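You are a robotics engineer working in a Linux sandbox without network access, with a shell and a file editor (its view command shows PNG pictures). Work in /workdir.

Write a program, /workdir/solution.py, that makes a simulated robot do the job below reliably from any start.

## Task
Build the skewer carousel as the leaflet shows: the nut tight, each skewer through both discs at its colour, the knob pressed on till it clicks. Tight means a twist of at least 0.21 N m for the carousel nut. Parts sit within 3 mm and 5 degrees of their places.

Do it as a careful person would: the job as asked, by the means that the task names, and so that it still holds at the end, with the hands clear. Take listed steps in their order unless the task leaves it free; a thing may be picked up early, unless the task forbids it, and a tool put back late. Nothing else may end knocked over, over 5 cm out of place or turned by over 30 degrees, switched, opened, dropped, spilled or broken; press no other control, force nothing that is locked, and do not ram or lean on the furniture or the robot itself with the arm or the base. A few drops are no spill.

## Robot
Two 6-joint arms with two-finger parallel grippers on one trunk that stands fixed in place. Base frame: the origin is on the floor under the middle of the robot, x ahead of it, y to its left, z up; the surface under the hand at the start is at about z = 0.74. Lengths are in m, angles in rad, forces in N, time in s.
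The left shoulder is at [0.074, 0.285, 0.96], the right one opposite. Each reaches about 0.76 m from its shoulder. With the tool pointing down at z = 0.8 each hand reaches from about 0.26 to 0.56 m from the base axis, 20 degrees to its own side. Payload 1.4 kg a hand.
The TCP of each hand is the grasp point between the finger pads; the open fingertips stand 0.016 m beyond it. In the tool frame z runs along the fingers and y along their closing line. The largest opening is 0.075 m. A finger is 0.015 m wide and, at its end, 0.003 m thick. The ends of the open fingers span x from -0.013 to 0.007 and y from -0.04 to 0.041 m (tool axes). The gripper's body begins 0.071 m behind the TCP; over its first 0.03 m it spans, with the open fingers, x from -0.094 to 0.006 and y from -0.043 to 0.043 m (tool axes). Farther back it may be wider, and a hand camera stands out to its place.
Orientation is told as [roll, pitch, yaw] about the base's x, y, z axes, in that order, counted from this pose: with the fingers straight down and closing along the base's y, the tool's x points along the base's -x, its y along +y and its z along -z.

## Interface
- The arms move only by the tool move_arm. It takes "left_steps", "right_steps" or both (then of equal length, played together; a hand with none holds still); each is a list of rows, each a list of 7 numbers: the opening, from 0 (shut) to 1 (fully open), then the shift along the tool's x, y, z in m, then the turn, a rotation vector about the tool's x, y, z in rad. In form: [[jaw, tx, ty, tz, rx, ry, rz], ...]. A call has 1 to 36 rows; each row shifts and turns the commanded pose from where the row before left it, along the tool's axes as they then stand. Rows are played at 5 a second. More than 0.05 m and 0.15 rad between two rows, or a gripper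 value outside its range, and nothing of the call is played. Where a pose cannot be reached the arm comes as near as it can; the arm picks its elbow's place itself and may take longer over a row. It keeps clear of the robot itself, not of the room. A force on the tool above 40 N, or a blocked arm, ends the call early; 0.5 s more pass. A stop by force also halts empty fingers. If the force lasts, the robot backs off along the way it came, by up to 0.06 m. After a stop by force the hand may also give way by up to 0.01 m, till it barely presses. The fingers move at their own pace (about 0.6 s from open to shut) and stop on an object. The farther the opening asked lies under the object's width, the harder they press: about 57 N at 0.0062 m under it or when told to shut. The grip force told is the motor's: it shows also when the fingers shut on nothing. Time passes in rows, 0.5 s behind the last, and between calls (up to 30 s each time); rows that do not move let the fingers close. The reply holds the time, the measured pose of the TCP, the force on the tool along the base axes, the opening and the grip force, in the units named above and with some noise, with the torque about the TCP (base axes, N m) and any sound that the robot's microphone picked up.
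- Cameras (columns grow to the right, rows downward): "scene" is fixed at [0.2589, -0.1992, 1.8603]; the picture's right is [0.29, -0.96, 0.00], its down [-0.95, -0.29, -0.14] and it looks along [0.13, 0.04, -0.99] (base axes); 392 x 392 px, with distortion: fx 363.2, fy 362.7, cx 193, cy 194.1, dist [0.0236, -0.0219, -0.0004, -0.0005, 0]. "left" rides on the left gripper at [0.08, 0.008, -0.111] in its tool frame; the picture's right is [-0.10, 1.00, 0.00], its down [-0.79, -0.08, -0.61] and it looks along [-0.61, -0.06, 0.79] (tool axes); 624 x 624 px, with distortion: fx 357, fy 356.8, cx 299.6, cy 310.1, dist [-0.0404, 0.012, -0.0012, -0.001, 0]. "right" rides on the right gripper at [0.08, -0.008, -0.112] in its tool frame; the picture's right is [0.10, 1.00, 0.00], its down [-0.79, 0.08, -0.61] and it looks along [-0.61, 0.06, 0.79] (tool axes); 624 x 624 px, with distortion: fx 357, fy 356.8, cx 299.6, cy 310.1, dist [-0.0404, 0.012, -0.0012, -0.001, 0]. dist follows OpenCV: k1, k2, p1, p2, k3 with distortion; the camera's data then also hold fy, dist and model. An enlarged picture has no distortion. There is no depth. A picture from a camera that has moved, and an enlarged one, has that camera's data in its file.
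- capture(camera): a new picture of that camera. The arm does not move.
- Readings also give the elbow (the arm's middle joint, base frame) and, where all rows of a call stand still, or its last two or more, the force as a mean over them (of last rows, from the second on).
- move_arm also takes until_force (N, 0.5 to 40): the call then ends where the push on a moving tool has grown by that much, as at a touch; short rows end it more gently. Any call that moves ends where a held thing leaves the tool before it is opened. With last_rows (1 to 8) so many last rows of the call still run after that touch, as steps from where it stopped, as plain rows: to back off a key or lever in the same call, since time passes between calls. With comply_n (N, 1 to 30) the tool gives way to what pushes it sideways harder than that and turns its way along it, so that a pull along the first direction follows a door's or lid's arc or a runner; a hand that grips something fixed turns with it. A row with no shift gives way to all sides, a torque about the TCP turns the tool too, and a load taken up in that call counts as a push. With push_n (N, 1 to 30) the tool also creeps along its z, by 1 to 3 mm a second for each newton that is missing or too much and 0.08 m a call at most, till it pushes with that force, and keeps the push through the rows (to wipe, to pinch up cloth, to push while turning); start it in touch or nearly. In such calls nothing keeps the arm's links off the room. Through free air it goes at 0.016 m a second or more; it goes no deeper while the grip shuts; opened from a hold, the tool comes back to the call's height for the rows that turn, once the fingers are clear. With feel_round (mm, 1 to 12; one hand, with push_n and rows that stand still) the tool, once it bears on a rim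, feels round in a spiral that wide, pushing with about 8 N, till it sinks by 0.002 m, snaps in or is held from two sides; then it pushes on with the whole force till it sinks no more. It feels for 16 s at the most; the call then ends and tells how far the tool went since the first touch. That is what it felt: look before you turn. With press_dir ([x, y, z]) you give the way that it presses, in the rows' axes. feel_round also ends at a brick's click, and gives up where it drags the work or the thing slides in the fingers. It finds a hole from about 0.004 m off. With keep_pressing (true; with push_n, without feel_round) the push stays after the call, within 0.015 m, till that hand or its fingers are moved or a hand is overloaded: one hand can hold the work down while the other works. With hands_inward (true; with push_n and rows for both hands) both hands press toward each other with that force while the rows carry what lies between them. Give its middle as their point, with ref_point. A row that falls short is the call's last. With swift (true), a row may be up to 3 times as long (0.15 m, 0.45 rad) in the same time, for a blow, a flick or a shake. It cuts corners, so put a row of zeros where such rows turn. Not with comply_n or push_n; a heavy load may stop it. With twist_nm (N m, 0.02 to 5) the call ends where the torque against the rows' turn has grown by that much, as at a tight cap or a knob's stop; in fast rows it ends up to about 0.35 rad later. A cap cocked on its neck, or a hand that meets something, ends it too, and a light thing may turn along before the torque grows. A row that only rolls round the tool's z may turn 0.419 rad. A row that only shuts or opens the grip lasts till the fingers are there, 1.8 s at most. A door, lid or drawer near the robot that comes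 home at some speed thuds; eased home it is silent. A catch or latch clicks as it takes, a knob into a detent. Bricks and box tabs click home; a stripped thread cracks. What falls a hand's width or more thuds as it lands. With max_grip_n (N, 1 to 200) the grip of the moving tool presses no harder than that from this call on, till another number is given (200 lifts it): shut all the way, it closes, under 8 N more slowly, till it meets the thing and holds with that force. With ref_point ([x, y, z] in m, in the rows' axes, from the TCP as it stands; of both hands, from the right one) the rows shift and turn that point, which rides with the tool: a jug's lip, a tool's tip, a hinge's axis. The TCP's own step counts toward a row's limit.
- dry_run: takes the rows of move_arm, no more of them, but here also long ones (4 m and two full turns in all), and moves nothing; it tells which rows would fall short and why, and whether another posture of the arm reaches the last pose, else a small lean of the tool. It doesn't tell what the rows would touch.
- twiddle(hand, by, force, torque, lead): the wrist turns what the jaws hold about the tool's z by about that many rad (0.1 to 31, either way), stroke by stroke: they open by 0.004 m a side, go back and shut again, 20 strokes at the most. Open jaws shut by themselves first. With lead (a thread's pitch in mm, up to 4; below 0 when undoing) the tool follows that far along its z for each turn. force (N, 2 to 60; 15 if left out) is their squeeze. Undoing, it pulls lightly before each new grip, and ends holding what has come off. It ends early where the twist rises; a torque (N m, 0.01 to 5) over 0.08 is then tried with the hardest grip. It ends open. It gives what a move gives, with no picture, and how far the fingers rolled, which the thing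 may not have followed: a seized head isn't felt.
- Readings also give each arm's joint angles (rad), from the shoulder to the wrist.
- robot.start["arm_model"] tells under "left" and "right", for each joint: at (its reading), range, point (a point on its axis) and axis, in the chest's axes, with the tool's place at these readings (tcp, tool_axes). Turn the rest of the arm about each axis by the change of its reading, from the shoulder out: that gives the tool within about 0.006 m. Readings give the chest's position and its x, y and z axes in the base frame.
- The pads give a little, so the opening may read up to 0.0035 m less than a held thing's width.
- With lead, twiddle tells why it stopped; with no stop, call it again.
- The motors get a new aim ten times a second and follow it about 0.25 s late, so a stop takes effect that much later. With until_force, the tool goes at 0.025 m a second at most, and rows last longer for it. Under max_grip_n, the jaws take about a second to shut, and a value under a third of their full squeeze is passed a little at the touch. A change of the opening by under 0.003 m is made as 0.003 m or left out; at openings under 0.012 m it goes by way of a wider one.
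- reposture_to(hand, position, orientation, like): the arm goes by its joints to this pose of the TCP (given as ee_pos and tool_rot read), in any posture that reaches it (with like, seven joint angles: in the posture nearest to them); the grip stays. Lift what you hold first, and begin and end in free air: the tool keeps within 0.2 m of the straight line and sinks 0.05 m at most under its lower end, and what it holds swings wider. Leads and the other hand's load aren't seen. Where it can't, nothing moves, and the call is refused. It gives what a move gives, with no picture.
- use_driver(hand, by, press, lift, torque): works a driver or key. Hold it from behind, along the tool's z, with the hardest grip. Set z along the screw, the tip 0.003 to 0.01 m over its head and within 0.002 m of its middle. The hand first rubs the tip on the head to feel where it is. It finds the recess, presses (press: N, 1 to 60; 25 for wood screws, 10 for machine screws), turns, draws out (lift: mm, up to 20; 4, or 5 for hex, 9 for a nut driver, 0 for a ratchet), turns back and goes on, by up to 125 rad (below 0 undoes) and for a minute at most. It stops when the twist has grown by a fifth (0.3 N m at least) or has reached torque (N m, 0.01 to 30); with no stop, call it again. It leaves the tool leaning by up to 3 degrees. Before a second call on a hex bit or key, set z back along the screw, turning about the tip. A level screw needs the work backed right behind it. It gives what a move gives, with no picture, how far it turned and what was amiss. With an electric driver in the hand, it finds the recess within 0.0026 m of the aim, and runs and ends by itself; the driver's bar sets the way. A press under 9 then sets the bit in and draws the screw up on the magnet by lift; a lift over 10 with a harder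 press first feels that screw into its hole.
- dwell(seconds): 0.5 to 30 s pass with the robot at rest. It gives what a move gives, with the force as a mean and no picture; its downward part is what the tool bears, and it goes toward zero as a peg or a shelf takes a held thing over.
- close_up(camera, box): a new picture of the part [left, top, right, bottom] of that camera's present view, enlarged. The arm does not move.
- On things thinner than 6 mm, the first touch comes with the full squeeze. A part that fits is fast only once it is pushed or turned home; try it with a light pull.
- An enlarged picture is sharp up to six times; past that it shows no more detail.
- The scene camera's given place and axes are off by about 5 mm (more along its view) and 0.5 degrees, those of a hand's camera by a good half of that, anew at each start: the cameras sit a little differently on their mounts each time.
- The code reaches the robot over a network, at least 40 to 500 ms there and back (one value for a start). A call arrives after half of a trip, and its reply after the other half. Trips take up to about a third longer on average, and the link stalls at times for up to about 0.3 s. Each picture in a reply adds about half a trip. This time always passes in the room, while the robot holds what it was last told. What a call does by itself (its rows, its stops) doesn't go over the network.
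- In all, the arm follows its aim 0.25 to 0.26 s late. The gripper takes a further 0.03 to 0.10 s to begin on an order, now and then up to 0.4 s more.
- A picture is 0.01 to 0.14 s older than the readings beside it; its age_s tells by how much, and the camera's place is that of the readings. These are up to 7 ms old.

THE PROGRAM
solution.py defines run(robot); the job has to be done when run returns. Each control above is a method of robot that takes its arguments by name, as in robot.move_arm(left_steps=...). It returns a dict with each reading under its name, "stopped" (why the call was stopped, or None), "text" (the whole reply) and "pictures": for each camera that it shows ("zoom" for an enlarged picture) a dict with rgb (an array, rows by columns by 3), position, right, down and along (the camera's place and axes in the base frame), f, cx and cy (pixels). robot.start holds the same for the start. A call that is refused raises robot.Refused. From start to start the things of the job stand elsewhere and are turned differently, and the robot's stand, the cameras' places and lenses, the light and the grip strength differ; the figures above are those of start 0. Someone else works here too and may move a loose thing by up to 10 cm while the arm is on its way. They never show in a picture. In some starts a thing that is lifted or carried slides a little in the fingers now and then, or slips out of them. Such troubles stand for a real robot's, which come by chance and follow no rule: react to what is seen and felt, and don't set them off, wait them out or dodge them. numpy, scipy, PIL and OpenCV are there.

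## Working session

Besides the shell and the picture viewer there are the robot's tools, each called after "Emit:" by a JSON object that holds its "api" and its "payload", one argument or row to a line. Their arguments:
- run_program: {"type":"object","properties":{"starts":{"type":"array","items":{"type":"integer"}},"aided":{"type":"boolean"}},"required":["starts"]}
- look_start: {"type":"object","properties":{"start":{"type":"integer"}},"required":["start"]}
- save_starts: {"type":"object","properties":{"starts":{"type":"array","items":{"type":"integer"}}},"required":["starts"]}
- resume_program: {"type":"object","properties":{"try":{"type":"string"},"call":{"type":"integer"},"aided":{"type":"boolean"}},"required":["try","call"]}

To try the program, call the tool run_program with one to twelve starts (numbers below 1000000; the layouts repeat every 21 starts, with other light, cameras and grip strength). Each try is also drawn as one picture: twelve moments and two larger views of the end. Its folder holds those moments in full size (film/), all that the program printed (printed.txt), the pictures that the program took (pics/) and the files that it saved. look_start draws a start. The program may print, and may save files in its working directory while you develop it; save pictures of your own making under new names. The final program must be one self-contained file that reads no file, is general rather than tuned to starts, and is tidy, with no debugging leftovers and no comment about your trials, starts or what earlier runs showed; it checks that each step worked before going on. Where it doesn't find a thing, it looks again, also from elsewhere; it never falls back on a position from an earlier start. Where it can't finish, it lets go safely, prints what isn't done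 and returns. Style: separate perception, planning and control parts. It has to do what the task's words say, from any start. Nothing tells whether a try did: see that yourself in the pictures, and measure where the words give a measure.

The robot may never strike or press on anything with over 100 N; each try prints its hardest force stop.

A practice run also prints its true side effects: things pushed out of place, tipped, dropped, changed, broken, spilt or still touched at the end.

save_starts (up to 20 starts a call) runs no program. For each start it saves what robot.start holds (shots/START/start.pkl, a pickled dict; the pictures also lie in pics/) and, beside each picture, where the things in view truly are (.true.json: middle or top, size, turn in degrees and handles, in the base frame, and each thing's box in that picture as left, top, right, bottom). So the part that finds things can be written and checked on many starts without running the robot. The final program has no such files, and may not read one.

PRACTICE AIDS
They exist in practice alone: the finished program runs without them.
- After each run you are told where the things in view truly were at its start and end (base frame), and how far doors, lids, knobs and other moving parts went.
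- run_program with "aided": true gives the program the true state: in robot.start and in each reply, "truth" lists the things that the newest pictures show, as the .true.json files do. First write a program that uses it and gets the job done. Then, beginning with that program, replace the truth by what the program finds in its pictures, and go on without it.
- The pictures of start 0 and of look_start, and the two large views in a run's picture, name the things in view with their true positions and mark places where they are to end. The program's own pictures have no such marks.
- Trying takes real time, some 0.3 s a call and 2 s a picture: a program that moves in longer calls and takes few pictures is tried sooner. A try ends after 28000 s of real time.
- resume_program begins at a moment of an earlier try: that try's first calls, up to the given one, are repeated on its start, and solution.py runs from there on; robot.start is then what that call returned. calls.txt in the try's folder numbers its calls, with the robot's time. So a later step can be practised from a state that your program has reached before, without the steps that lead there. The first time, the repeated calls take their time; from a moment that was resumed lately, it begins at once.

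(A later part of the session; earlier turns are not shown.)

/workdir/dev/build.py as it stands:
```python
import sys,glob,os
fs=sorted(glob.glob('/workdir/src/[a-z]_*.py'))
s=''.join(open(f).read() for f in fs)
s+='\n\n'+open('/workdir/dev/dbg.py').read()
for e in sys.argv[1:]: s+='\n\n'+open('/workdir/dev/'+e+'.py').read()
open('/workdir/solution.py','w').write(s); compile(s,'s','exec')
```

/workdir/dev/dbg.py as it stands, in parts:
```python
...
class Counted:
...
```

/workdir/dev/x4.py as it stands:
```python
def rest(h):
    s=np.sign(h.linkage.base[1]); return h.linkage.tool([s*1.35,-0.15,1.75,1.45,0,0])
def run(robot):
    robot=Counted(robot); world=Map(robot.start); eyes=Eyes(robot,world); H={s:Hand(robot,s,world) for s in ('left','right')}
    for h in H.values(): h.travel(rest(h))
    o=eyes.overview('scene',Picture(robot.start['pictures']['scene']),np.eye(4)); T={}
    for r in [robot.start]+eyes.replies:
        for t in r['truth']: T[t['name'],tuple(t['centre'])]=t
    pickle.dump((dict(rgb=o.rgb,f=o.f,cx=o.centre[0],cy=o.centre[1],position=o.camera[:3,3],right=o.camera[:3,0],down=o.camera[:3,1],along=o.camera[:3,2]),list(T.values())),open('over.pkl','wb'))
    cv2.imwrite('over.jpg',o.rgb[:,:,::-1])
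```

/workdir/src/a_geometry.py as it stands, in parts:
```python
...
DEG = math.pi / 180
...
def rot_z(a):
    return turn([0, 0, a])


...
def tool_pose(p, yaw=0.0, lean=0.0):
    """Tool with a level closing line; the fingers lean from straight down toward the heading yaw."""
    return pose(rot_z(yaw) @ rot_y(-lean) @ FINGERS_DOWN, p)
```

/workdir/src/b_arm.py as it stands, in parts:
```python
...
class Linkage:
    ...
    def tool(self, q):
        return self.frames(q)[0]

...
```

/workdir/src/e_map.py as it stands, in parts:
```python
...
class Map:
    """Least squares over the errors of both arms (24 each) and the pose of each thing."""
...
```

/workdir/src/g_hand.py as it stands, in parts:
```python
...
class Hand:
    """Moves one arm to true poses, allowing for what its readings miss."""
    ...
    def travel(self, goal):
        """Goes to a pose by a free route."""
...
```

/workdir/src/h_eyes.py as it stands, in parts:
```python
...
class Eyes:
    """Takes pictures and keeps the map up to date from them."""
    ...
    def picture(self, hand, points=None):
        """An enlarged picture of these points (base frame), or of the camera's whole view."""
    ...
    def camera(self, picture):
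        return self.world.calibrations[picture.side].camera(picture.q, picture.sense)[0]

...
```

View /workdir/pics/m.png

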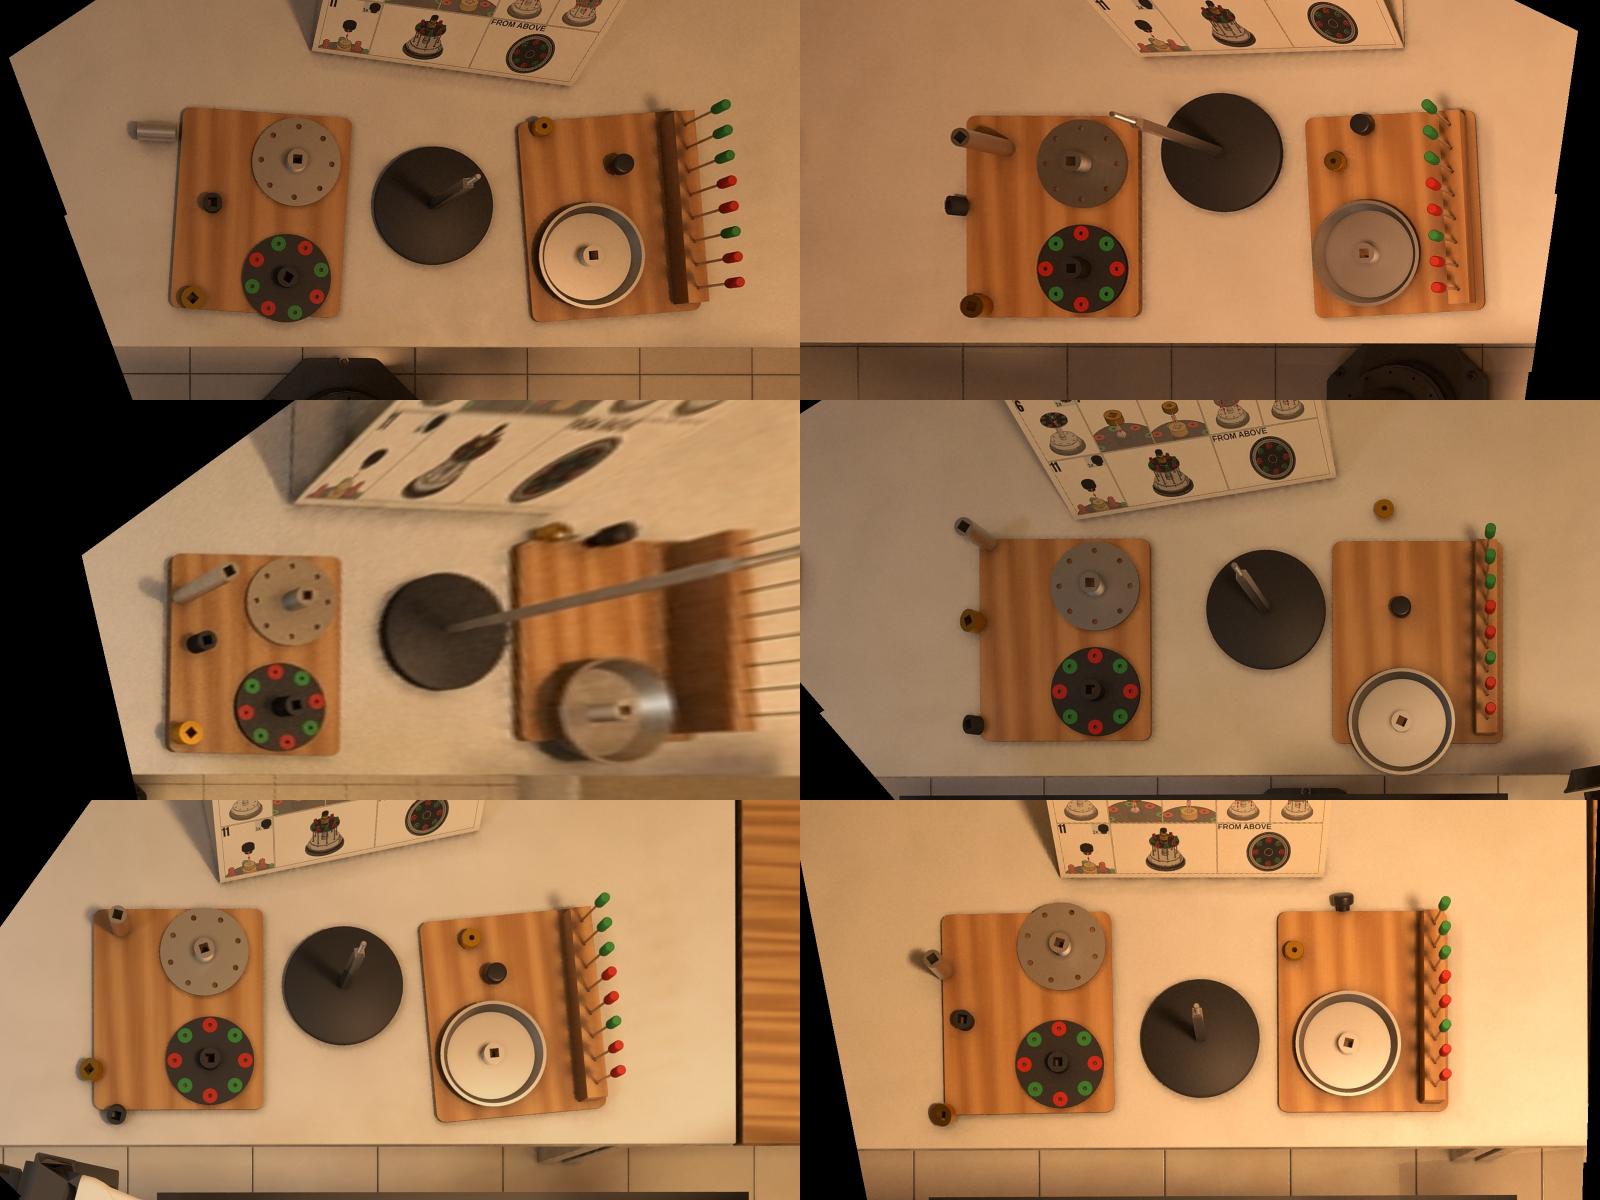

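View /workdir/runs/028_start12/film.png

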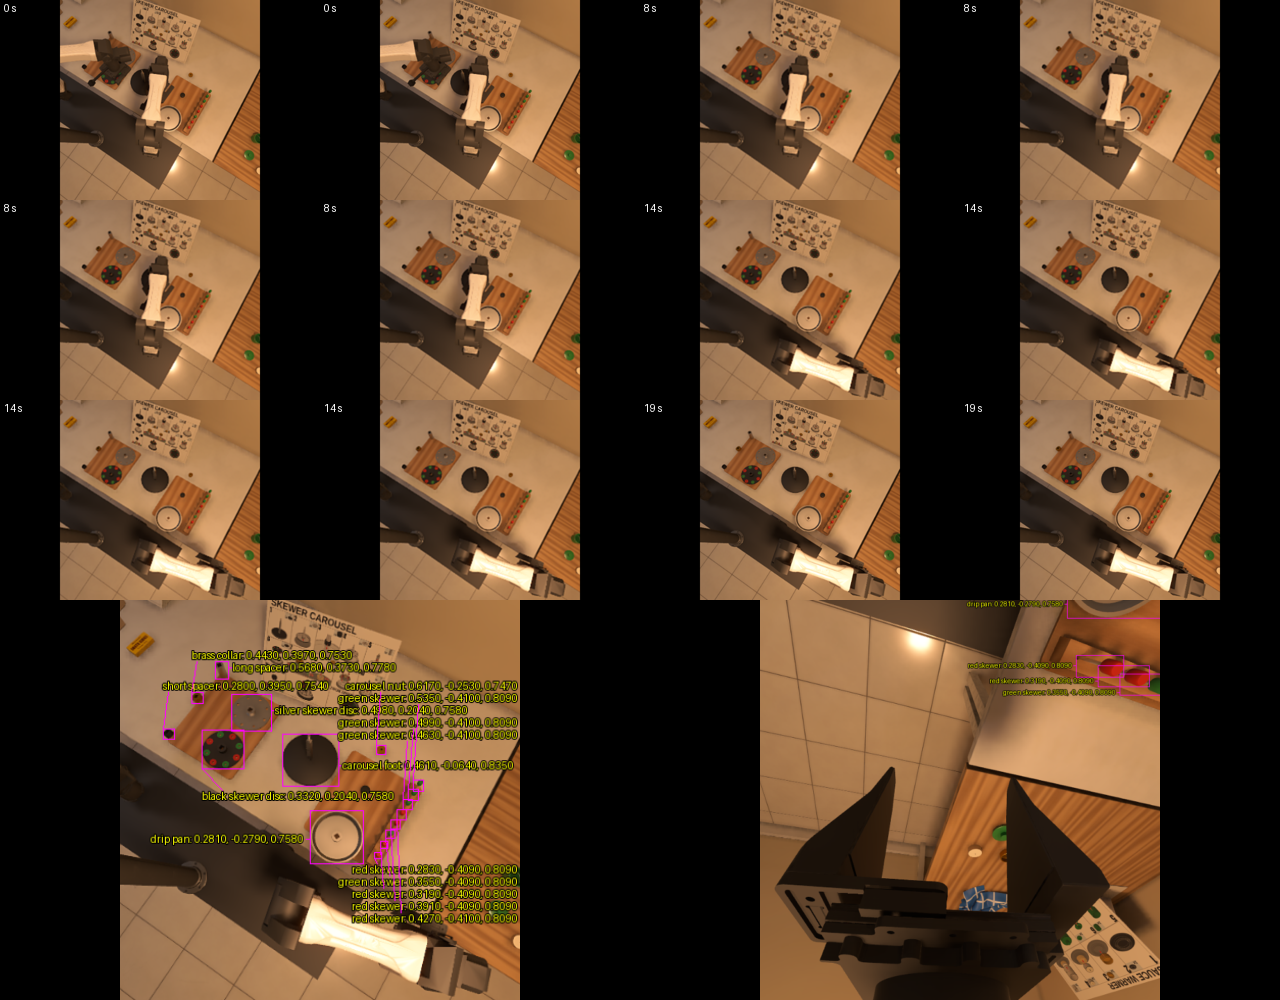

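```bash
cd /workdir; python3 - <<'E'
open('dev/x4.py','w').write('''def rest(h):
    s=np.sign(h.linkage.base[1]); return h.linkage.tool([s*1.35,-0.15,1.75,1.45,0,0])
def outlooks(h):
    s=np.sign(h.linkage.base[1]); V=[]
    for swing,far,high,lean in ((0.3,0.25,1.03,5),(0.2,0.34,1.08,25),(-0.5,0.36,1.08,25),(-0.6,0.3,1.03,5)):
        V.append(tool_pose(h.linkage.base*[1,1,0]+rot_z(s*swing)@[far,0,high],s*swing*0.6,lean*DEG))
    return V
def run(robot):
    robot=Counted(robot); world=Map(robot.start); eyes=Eyes(robot,world); H={s:Hand(robot,s,world) for s in ('left','right')}
    for h in H.values(): h.travel(rest(h))
    G=[]; T={}
    for h in H.values():
        for V in outlooks(h):
            h.travel(V); p=eyes.picture(h); p.guess=eyes.camera(p); G.append({k:v for k,v in p.__dict__.items() if k!='reply'})
            for t in p.reply['truth']: T[t['name'],tuple(t['centre'])]=t
        h.travel(rest(h))
    pickle.dump((G,list(T.values())),open('glances.pkl','wb'))
''')
E
python3 dev/build.py x4
```

```text
(no output)
```

Emit:
{"api": "run_program", "payload": {
  "starts": [2,11,18,25,36],
  "aided": true
}}

```text
start 2: the program ran to its end; ended at 46 s after 20 calls; force stops 0; side effects: none; picture: runs/029_start2/film.png
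truly, at the start (base frame, m): carousel foot middle [0.505, 0.136, 0.835], turned 6.0 degrees; drip pan middle [0.399, -0.089, 0.758], turned -90.0 degrees; short spacer middle [0.379, 0.47, 0.756], turned 173.0 degrees; silver skewer disc middle [0.525, 0.34, 0.758], turned -91.0 degrees; long spacer middle [0.6, 0.441, 0.778], turned -131.0 degrees; black skewer disc middle [0.359, 0.342, 0.758], turned -91.0 degrees; brass collar middle [0.348, 0.536, 0.752], turned 47.0 degrees; red skewer middle [0.337, -0.237, 0.809], turned -90.0 degrees; green skewer middle [0.409, -0.236, 0.809], turned -90.0 degrees; red skewer middle [0.373, -0.236, 0.809], turned -90.0 degrees; green skewer middle [0.517, -0.236, 0.809], turned -90.0 degrees; red skewer middle [0.445, -0.236, 0.809], turned -90.0 degrees; green skewer middle [0.553, -0.236, 0.809], turned -90.0 degrees; red skewer middle [0.481, -0.236, 0.809], turned -90.0 degrees; green skewer middle [0.589, -0.235, 0.809], turned -90.0 degrees; carousel nut middle [0.591, -0.054, 0.755], turned 143.0 degrees
truly, at the end (base frame, m): carousel foot middle [0.505, 0.136, 0.835], turned 6.0 degrees; drip pan middle [0.399, -0.089, 0.758], turned -90.0 degrees; short spacer middle [0.379, 0.47, 0.756], turned 173.0 degrees; silver skewer disc middle [0.525, 0.34, 0.758], turned -91.0 degrees; long spacer middle [0.6, 0.441, 0.778], turned -131.0 degrees; black skewer disc middle [0.359, 0.342, 0.758], turned -91.0 degrees; brass collar middle [0.348, 0.536, 0.752], turned 47.0 degrees; red skewer middle [0.337, -0.237, 0.809], turned -90.0 degrees; green skewer middle [0.409, -0.236, 0.809], turned -90.0 degrees; red skewer middle [0.373, -0.236, 0.809], turned -90.0 degrees; green skewer middle [0.517, -0.236,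 0.809], turned -90.0 degrees; red skewer middle [0.445, -0.236, 0.809], turned -90.0 degrees; green skewer middle [0.553, -0.236, 0.809], turned -90.0 degrees; red skewer middle [0.481, -0.236, 0.809], turned -90.0 degrees; green skewer middle [0.589, -0.235, 0.809], turned -90.0 degrees; carousel nut middle [0.591, -0.054, 0.755], turned 143.0 degrees

start 11: the program ran to its end; ended at 46 s after 20 calls; force stops 0; side effects: none; picture: runs/029_start11/film.png
truly, at the start (base frame, m): carousel foot middle [0.43, -0.02, 0.835], turned -89.0 degrees; drip pan middle [0.3, -0.247, 0.758], turned -88.0 degrees; short spacer middle [0.408, 0.376, 0.756], turned -76.0 degrees; silver skewer disc middle [0.475, 0.229, 0.758], turned -91.0 degrees; long spacer middle [0.485, 0.397, 0.778], turned -61.0 degrees; black skewer disc middle [0.308, 0.247, 0.758], turned 9.0 degrees; brass collar middle [0.266, 0.4, 0.755], turned 41.0 degrees; red skewer middle [0.29, -0.379, 0.809], turned -90.0 degrees; green skewer middle [0.362, -0.379, 0.809], turned -90.0 degrees; red skewer middle [0.326, -0.379, 0.809], turned -90.0 degrees; green skewer middle [0.47, -0.379, 0.809], turned -90.0 degrees; red skewer middle [0.398, -0.379, 0.809], turned -90.0 degrees; green skewer middle [0.506, -0.379, 0.809], turned -90.0 degrees; red skewer middle [0.434, -0.379, 0.809], turned -90.0 degrees; green skewer middle [0.542, -0.379, 0.809], turned -90.0 degrees; carousel nut middle [0.585, -0.186, 0.749], turned 112.0 degrees
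truly, at the end (base frame, m): carousel foot middle [0.43, -0.02, 0.835], turned -89.0 degrees; drip pan middle [0.3, -0.247, 0.758], turned -88.0 degrees; short spacer middle [0.408, 0.376, 0.756], turned -76.0 degrees; silver skewer disc middle [0.475, 0.229, 0.758], turned -91.0 degrees; long spacer middle [0.485, 0.397, 0.778], turned -61.0 degrees; black skewer disc middle [0.308, 0.247, 0.758], turned 9.0 degrees; brass collar middle [0.266, 0.4, 0.755], turned 41.0 degrees; red skewer middle [0.29, -0.379, 0.809], turned -90.0 degrees; green skewer middle [0.362, -0.379, 0.809], turned -90.0 degrees; red skewer middle [0.326, -0.379, 0.809], turned -90.0 degrees; green skewer middle [0.47, -0.379, 0.809], turned -90.0 degrees; red skewer middle [0.398, -0.379, 0.809], turned -90.0 degrees; green skewer middle [0.506, -0.379, 0.809], turned -90.0 degrees; red skewer middle [0.434, -0.379, 0.809], turned -90.0 degrees; green skewer middle [0.542, -0.379, 0.809], turned -90.0 degrees; carousel nut middle [0.585, -0.186, 0.749], turned 112.0 degrees

start 18: the program ran to its end; ended at 50 s after 20 calls; force stops 0; side effects: none; picture: runs/029_start18/film.png
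truly, at the start (base frame, m): carousel foot middle [0.484, 0.088, 0.835], turned -13.0 degrees; drip pan middle [0.399, -0.155, 0.758], turned -87.0 degrees; short spacer middle [0.393, 0.441, 0.756], turned -42.0 degrees; silver skewer disc middle [0.541, 0.358, 0.758], turned 71.0 degrees; long spacer middle [0.635, 0.5, 0.77], turned 8.0 degrees; black skewer disc middle [0.321, 0.323, 0.758], turned 173.0 degrees; brass collar middle [0.296, 0.501, 0.755], turned -129.0 degrees; red skewer middle [0.345, -0.306, 0.809], turned -87.0 degrees; green skewer middle [0.416, -0.302, 0.809], turned -87.0 degrees; red skewer middle [0.381, -0.304, 0.809], turned -87.0 degrees; green skewer middle [0.524, -0.295, 0.809], turned -87.0 degrees; red skewer middle [0.452, -0.299, 0.809], turned -87.0 degrees; green skewer middle [0.56, -0.293, 0.809], turned -87.0 degrees; red skewer middle [0.488, -0.297, 0.809], turned -87.0 degrees; green skewer middle [0.596, -0.291, 0.809], turned -87.0 degrees; carousel nut middle [0.612, -0.141, 0.755], turned -147.0 degrees
truly, at the end (base frame, m): carousel foot middle [0.484, 0.088, 0.835], turned -13.0 degrees; drip pan middle [0.399, -0.155, 0.758], turned -87.0 degrees; short spacer middle [0.393, 0.441, 0.756], turned -42.0 degrees; silver skewer disc middle [0.541, 0.358, 0.758], turned 71.0 degrees; long spacer middle [0.635, 0.5, 0.77], turned 8.0 degrees; black skewer disc middle [0.321, 0.323, 0.758], turned 173.0 degrees; brass collar middle [0.296, 0.501, 0.755], turned -129.0 degrees; red skewer middle [0.345, -0.306, 0.809], turned -87.0 degrees; green skewer middle [0.416, -0.302, 0.809], turned -87.0 degrees; red skewer middle [0.381, -0.304, 0.809], turned -87.0 degrees; green skewer middle [0.524, -0.295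, 0.809], turned -87.0 degrees; red skewer middle [0.452, -0.299, 0.809], turned -87.0 degrees; green skewer middle [0.56, -0.293, 0.809], turned -87.0 degrees; red skewer middle [0.488, -0.297, 0.809], turned -87.0 degrees; green skewer middle [0.596, -0.291, 0.809], turned -87.0 degrees; carousel nut middle [0.612, -0.141, 0.755], turned -147.0 degrees

start 25: the program ran to its end; ended at 48 s after 20 calls; force stops 0; side effects: none; picture: runs/029_start25/film.png
truly, at the start (base frame, m): carousel foot middle [0.476, -0.012, 0.835], turned -86.0 degrees; drip pan middle [0.394, -0.255, 0.758], turned -85.0 degrees; short spacer middle [0.477, 0.34, 0.756], turned -90.0 degrees; silver skewer disc middle [0.544, 0.207, 0.758], turned -94.0 degrees; long spacer middle [0.591, 0.428, 0.754], turned 177.0 degrees; black skewer disc middle [0.359, 0.222, 0.758], turned 58.0 degrees; brass collar middle [0.327, 0.371, 0.755], turned 137.0 degrees; red skewer middle [0.342, -0.407, 0.809], turned -86.0 degrees; green skewer middle [0.414, -0.401, 0.809], turned -85.0 degrees; red skewer middle [0.378, -0.404, 0.809], turned -85.0 degrees; green skewer middle [0.522, -0.393, 0.809], turned -85.0 degrees; red skewer middle [0.45, -0.398, 0.809], turned -85.0 degrees; green skewer middle [0.558, -0.39, 0.809], turned -85.0 degrees; red skewer middle [0.486, -0.395, 0.809], turned -85.0 degrees; green skewer middle [0.594, -0.387, 0.809], turned -85.0 degrees; carousel nut middle [0.598, -0.181, 0.755], turned 2.0 degrees
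truly, at the end (base frame, m): carousel foot middle [0.476, -0.012, 0.835], turned -86.0 degrees; drip pan middle [0.394, -0.255, 0.758], turned -85.0 degrees; short spacer middle [0.477, 0.34, 0.756], turned -90.0 degrees; silver skewer disc middle [0.544, 0.207, 0.758], turned -94.0 degrees; long spacer middle [0.591, 0.428, 0.754], turned 177.0 degrees; black skewer disc middle [0.359, 0.222, 0.758], turned 58.0 degrees; brass collar middle [0.327, 0.371, 0.755], turned 137.0 degrees; red skewer middle [0.342, -0.407, 0.809], turned -86.0 degrees; green skewer middle [0.414, -0.401, 0.809], turned -85.0 degrees; red skewer middle [0.378, -0.404, 0.809], turned -85.0 degrees; green skewer middle [0.522, -0.393, 0.809], turned -85.0 degrees; red skewer middle [0.45, -0.398, 0.809], turned -85.0 degrees; green skewer middle [0.558, -0.39, 0.809], turned -85.0 degrees; red skewer middle [0.486, -0.395, 0.809], turned -85.0 degrees; green skewer middle [0.594, -0.387, 0.809], turned -85.0 degrees; carousel nut middle [0.598, -0.181, 0.755], turned 2.0 degrees

start 36: the program ran to its end; ended at 47 s after 20 calls; force stops 0; side effects: none; picture: runs/029_start36/film.png
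truly, at the start (base frame, m): carousel foot middle [0.423, 0.035, 0.835], turned -178.0 degrees; drip pan middle [0.41, -0.198, 0.758], turned 166.0 degrees; short spacer middle [0.451, 0.41, 0.756], turned -6.0 degrees; silver skewer disc middle [0.569, 0.256, 0.758], turned -107.0 degrees; long spacer middle [0.531, 0.443, 0.778], turned 125.0 degrees; black skewer disc middle [0.382, 0.259, 0.758], turned -89.0 degrees; brass collar middle [0.302, 0.444, 0.753], turned 167.0 degrees; red skewer middle [0.34, -0.329, 0.809], turned -90.0 degrees; green skewer middle [0.412, -0.329, 0.809], turned -90.0 degrees; red skewer middle [0.376, -0.329, 0.809], turned -90.0 degrees; green skewer middle [0.52, -0.329, 0.809], turned -90.0 degrees; red skewer middle [0.448, -0.329, 0.809], turned -90.0 degrees; green skewer middle [0.556, -0.329, 0.809], turned -90.0 degrees; red skewer middle [0.484, -0.329, 0.809], turned -90.0 degrees; green skewer middle [0.592, -0.329, 0.809], turned -90.0 degrees; carousel nut middle [0.558, -0.114, 0.755], turned -131.0 degrees
truly, at the end (base frame, m): carousel foot middle [0.423, 0.035, 0.835], turned -178.0 degrees; drip pan middle [0.41, -0.198, 0.758], turned 166.0 degrees; short spacer middle [0.451, 0.41, 0.756], turned -6.0 degrees; silver skewer disc middle [0.569, 0.256, 0.758], turned -107.0 degrees; long spacer middle [0.531, 0.443, 0.778], turned 125.0 degrees; black skewer disc middle [0.382, 0.259, 0.758], turned -89.0 degrees; brass collar middle [0.302, 0.444, 0.753], turned 167.0 degrees; red skewer middle [0.34, -0.329, 0.809], turned -90.0 degrees; green skewer middle [0.412, -0.329, 0.809], turned -90.0 degrees; red skewer middle [0.376, -0.329, 0.809], turned -90.0 degrees; green skewer middle [0.52, -0.329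, 0.809], turned -90.0 degrees; red skewer middle [0.448, -0.329, 0.809], turned -90.0 degrees; green skewer middle [0.556, -0.329, 0.809], turned -90.0 degrees; red skewer middle [0.484, -0.329, 0.809], turned -90.0 degrees; green skewer middle [0.592, -0.329, 0.809], turned -90.0 degrees; carousel nut middle [0.558, -0.114, 0.755], turned -131.0 degrees
```

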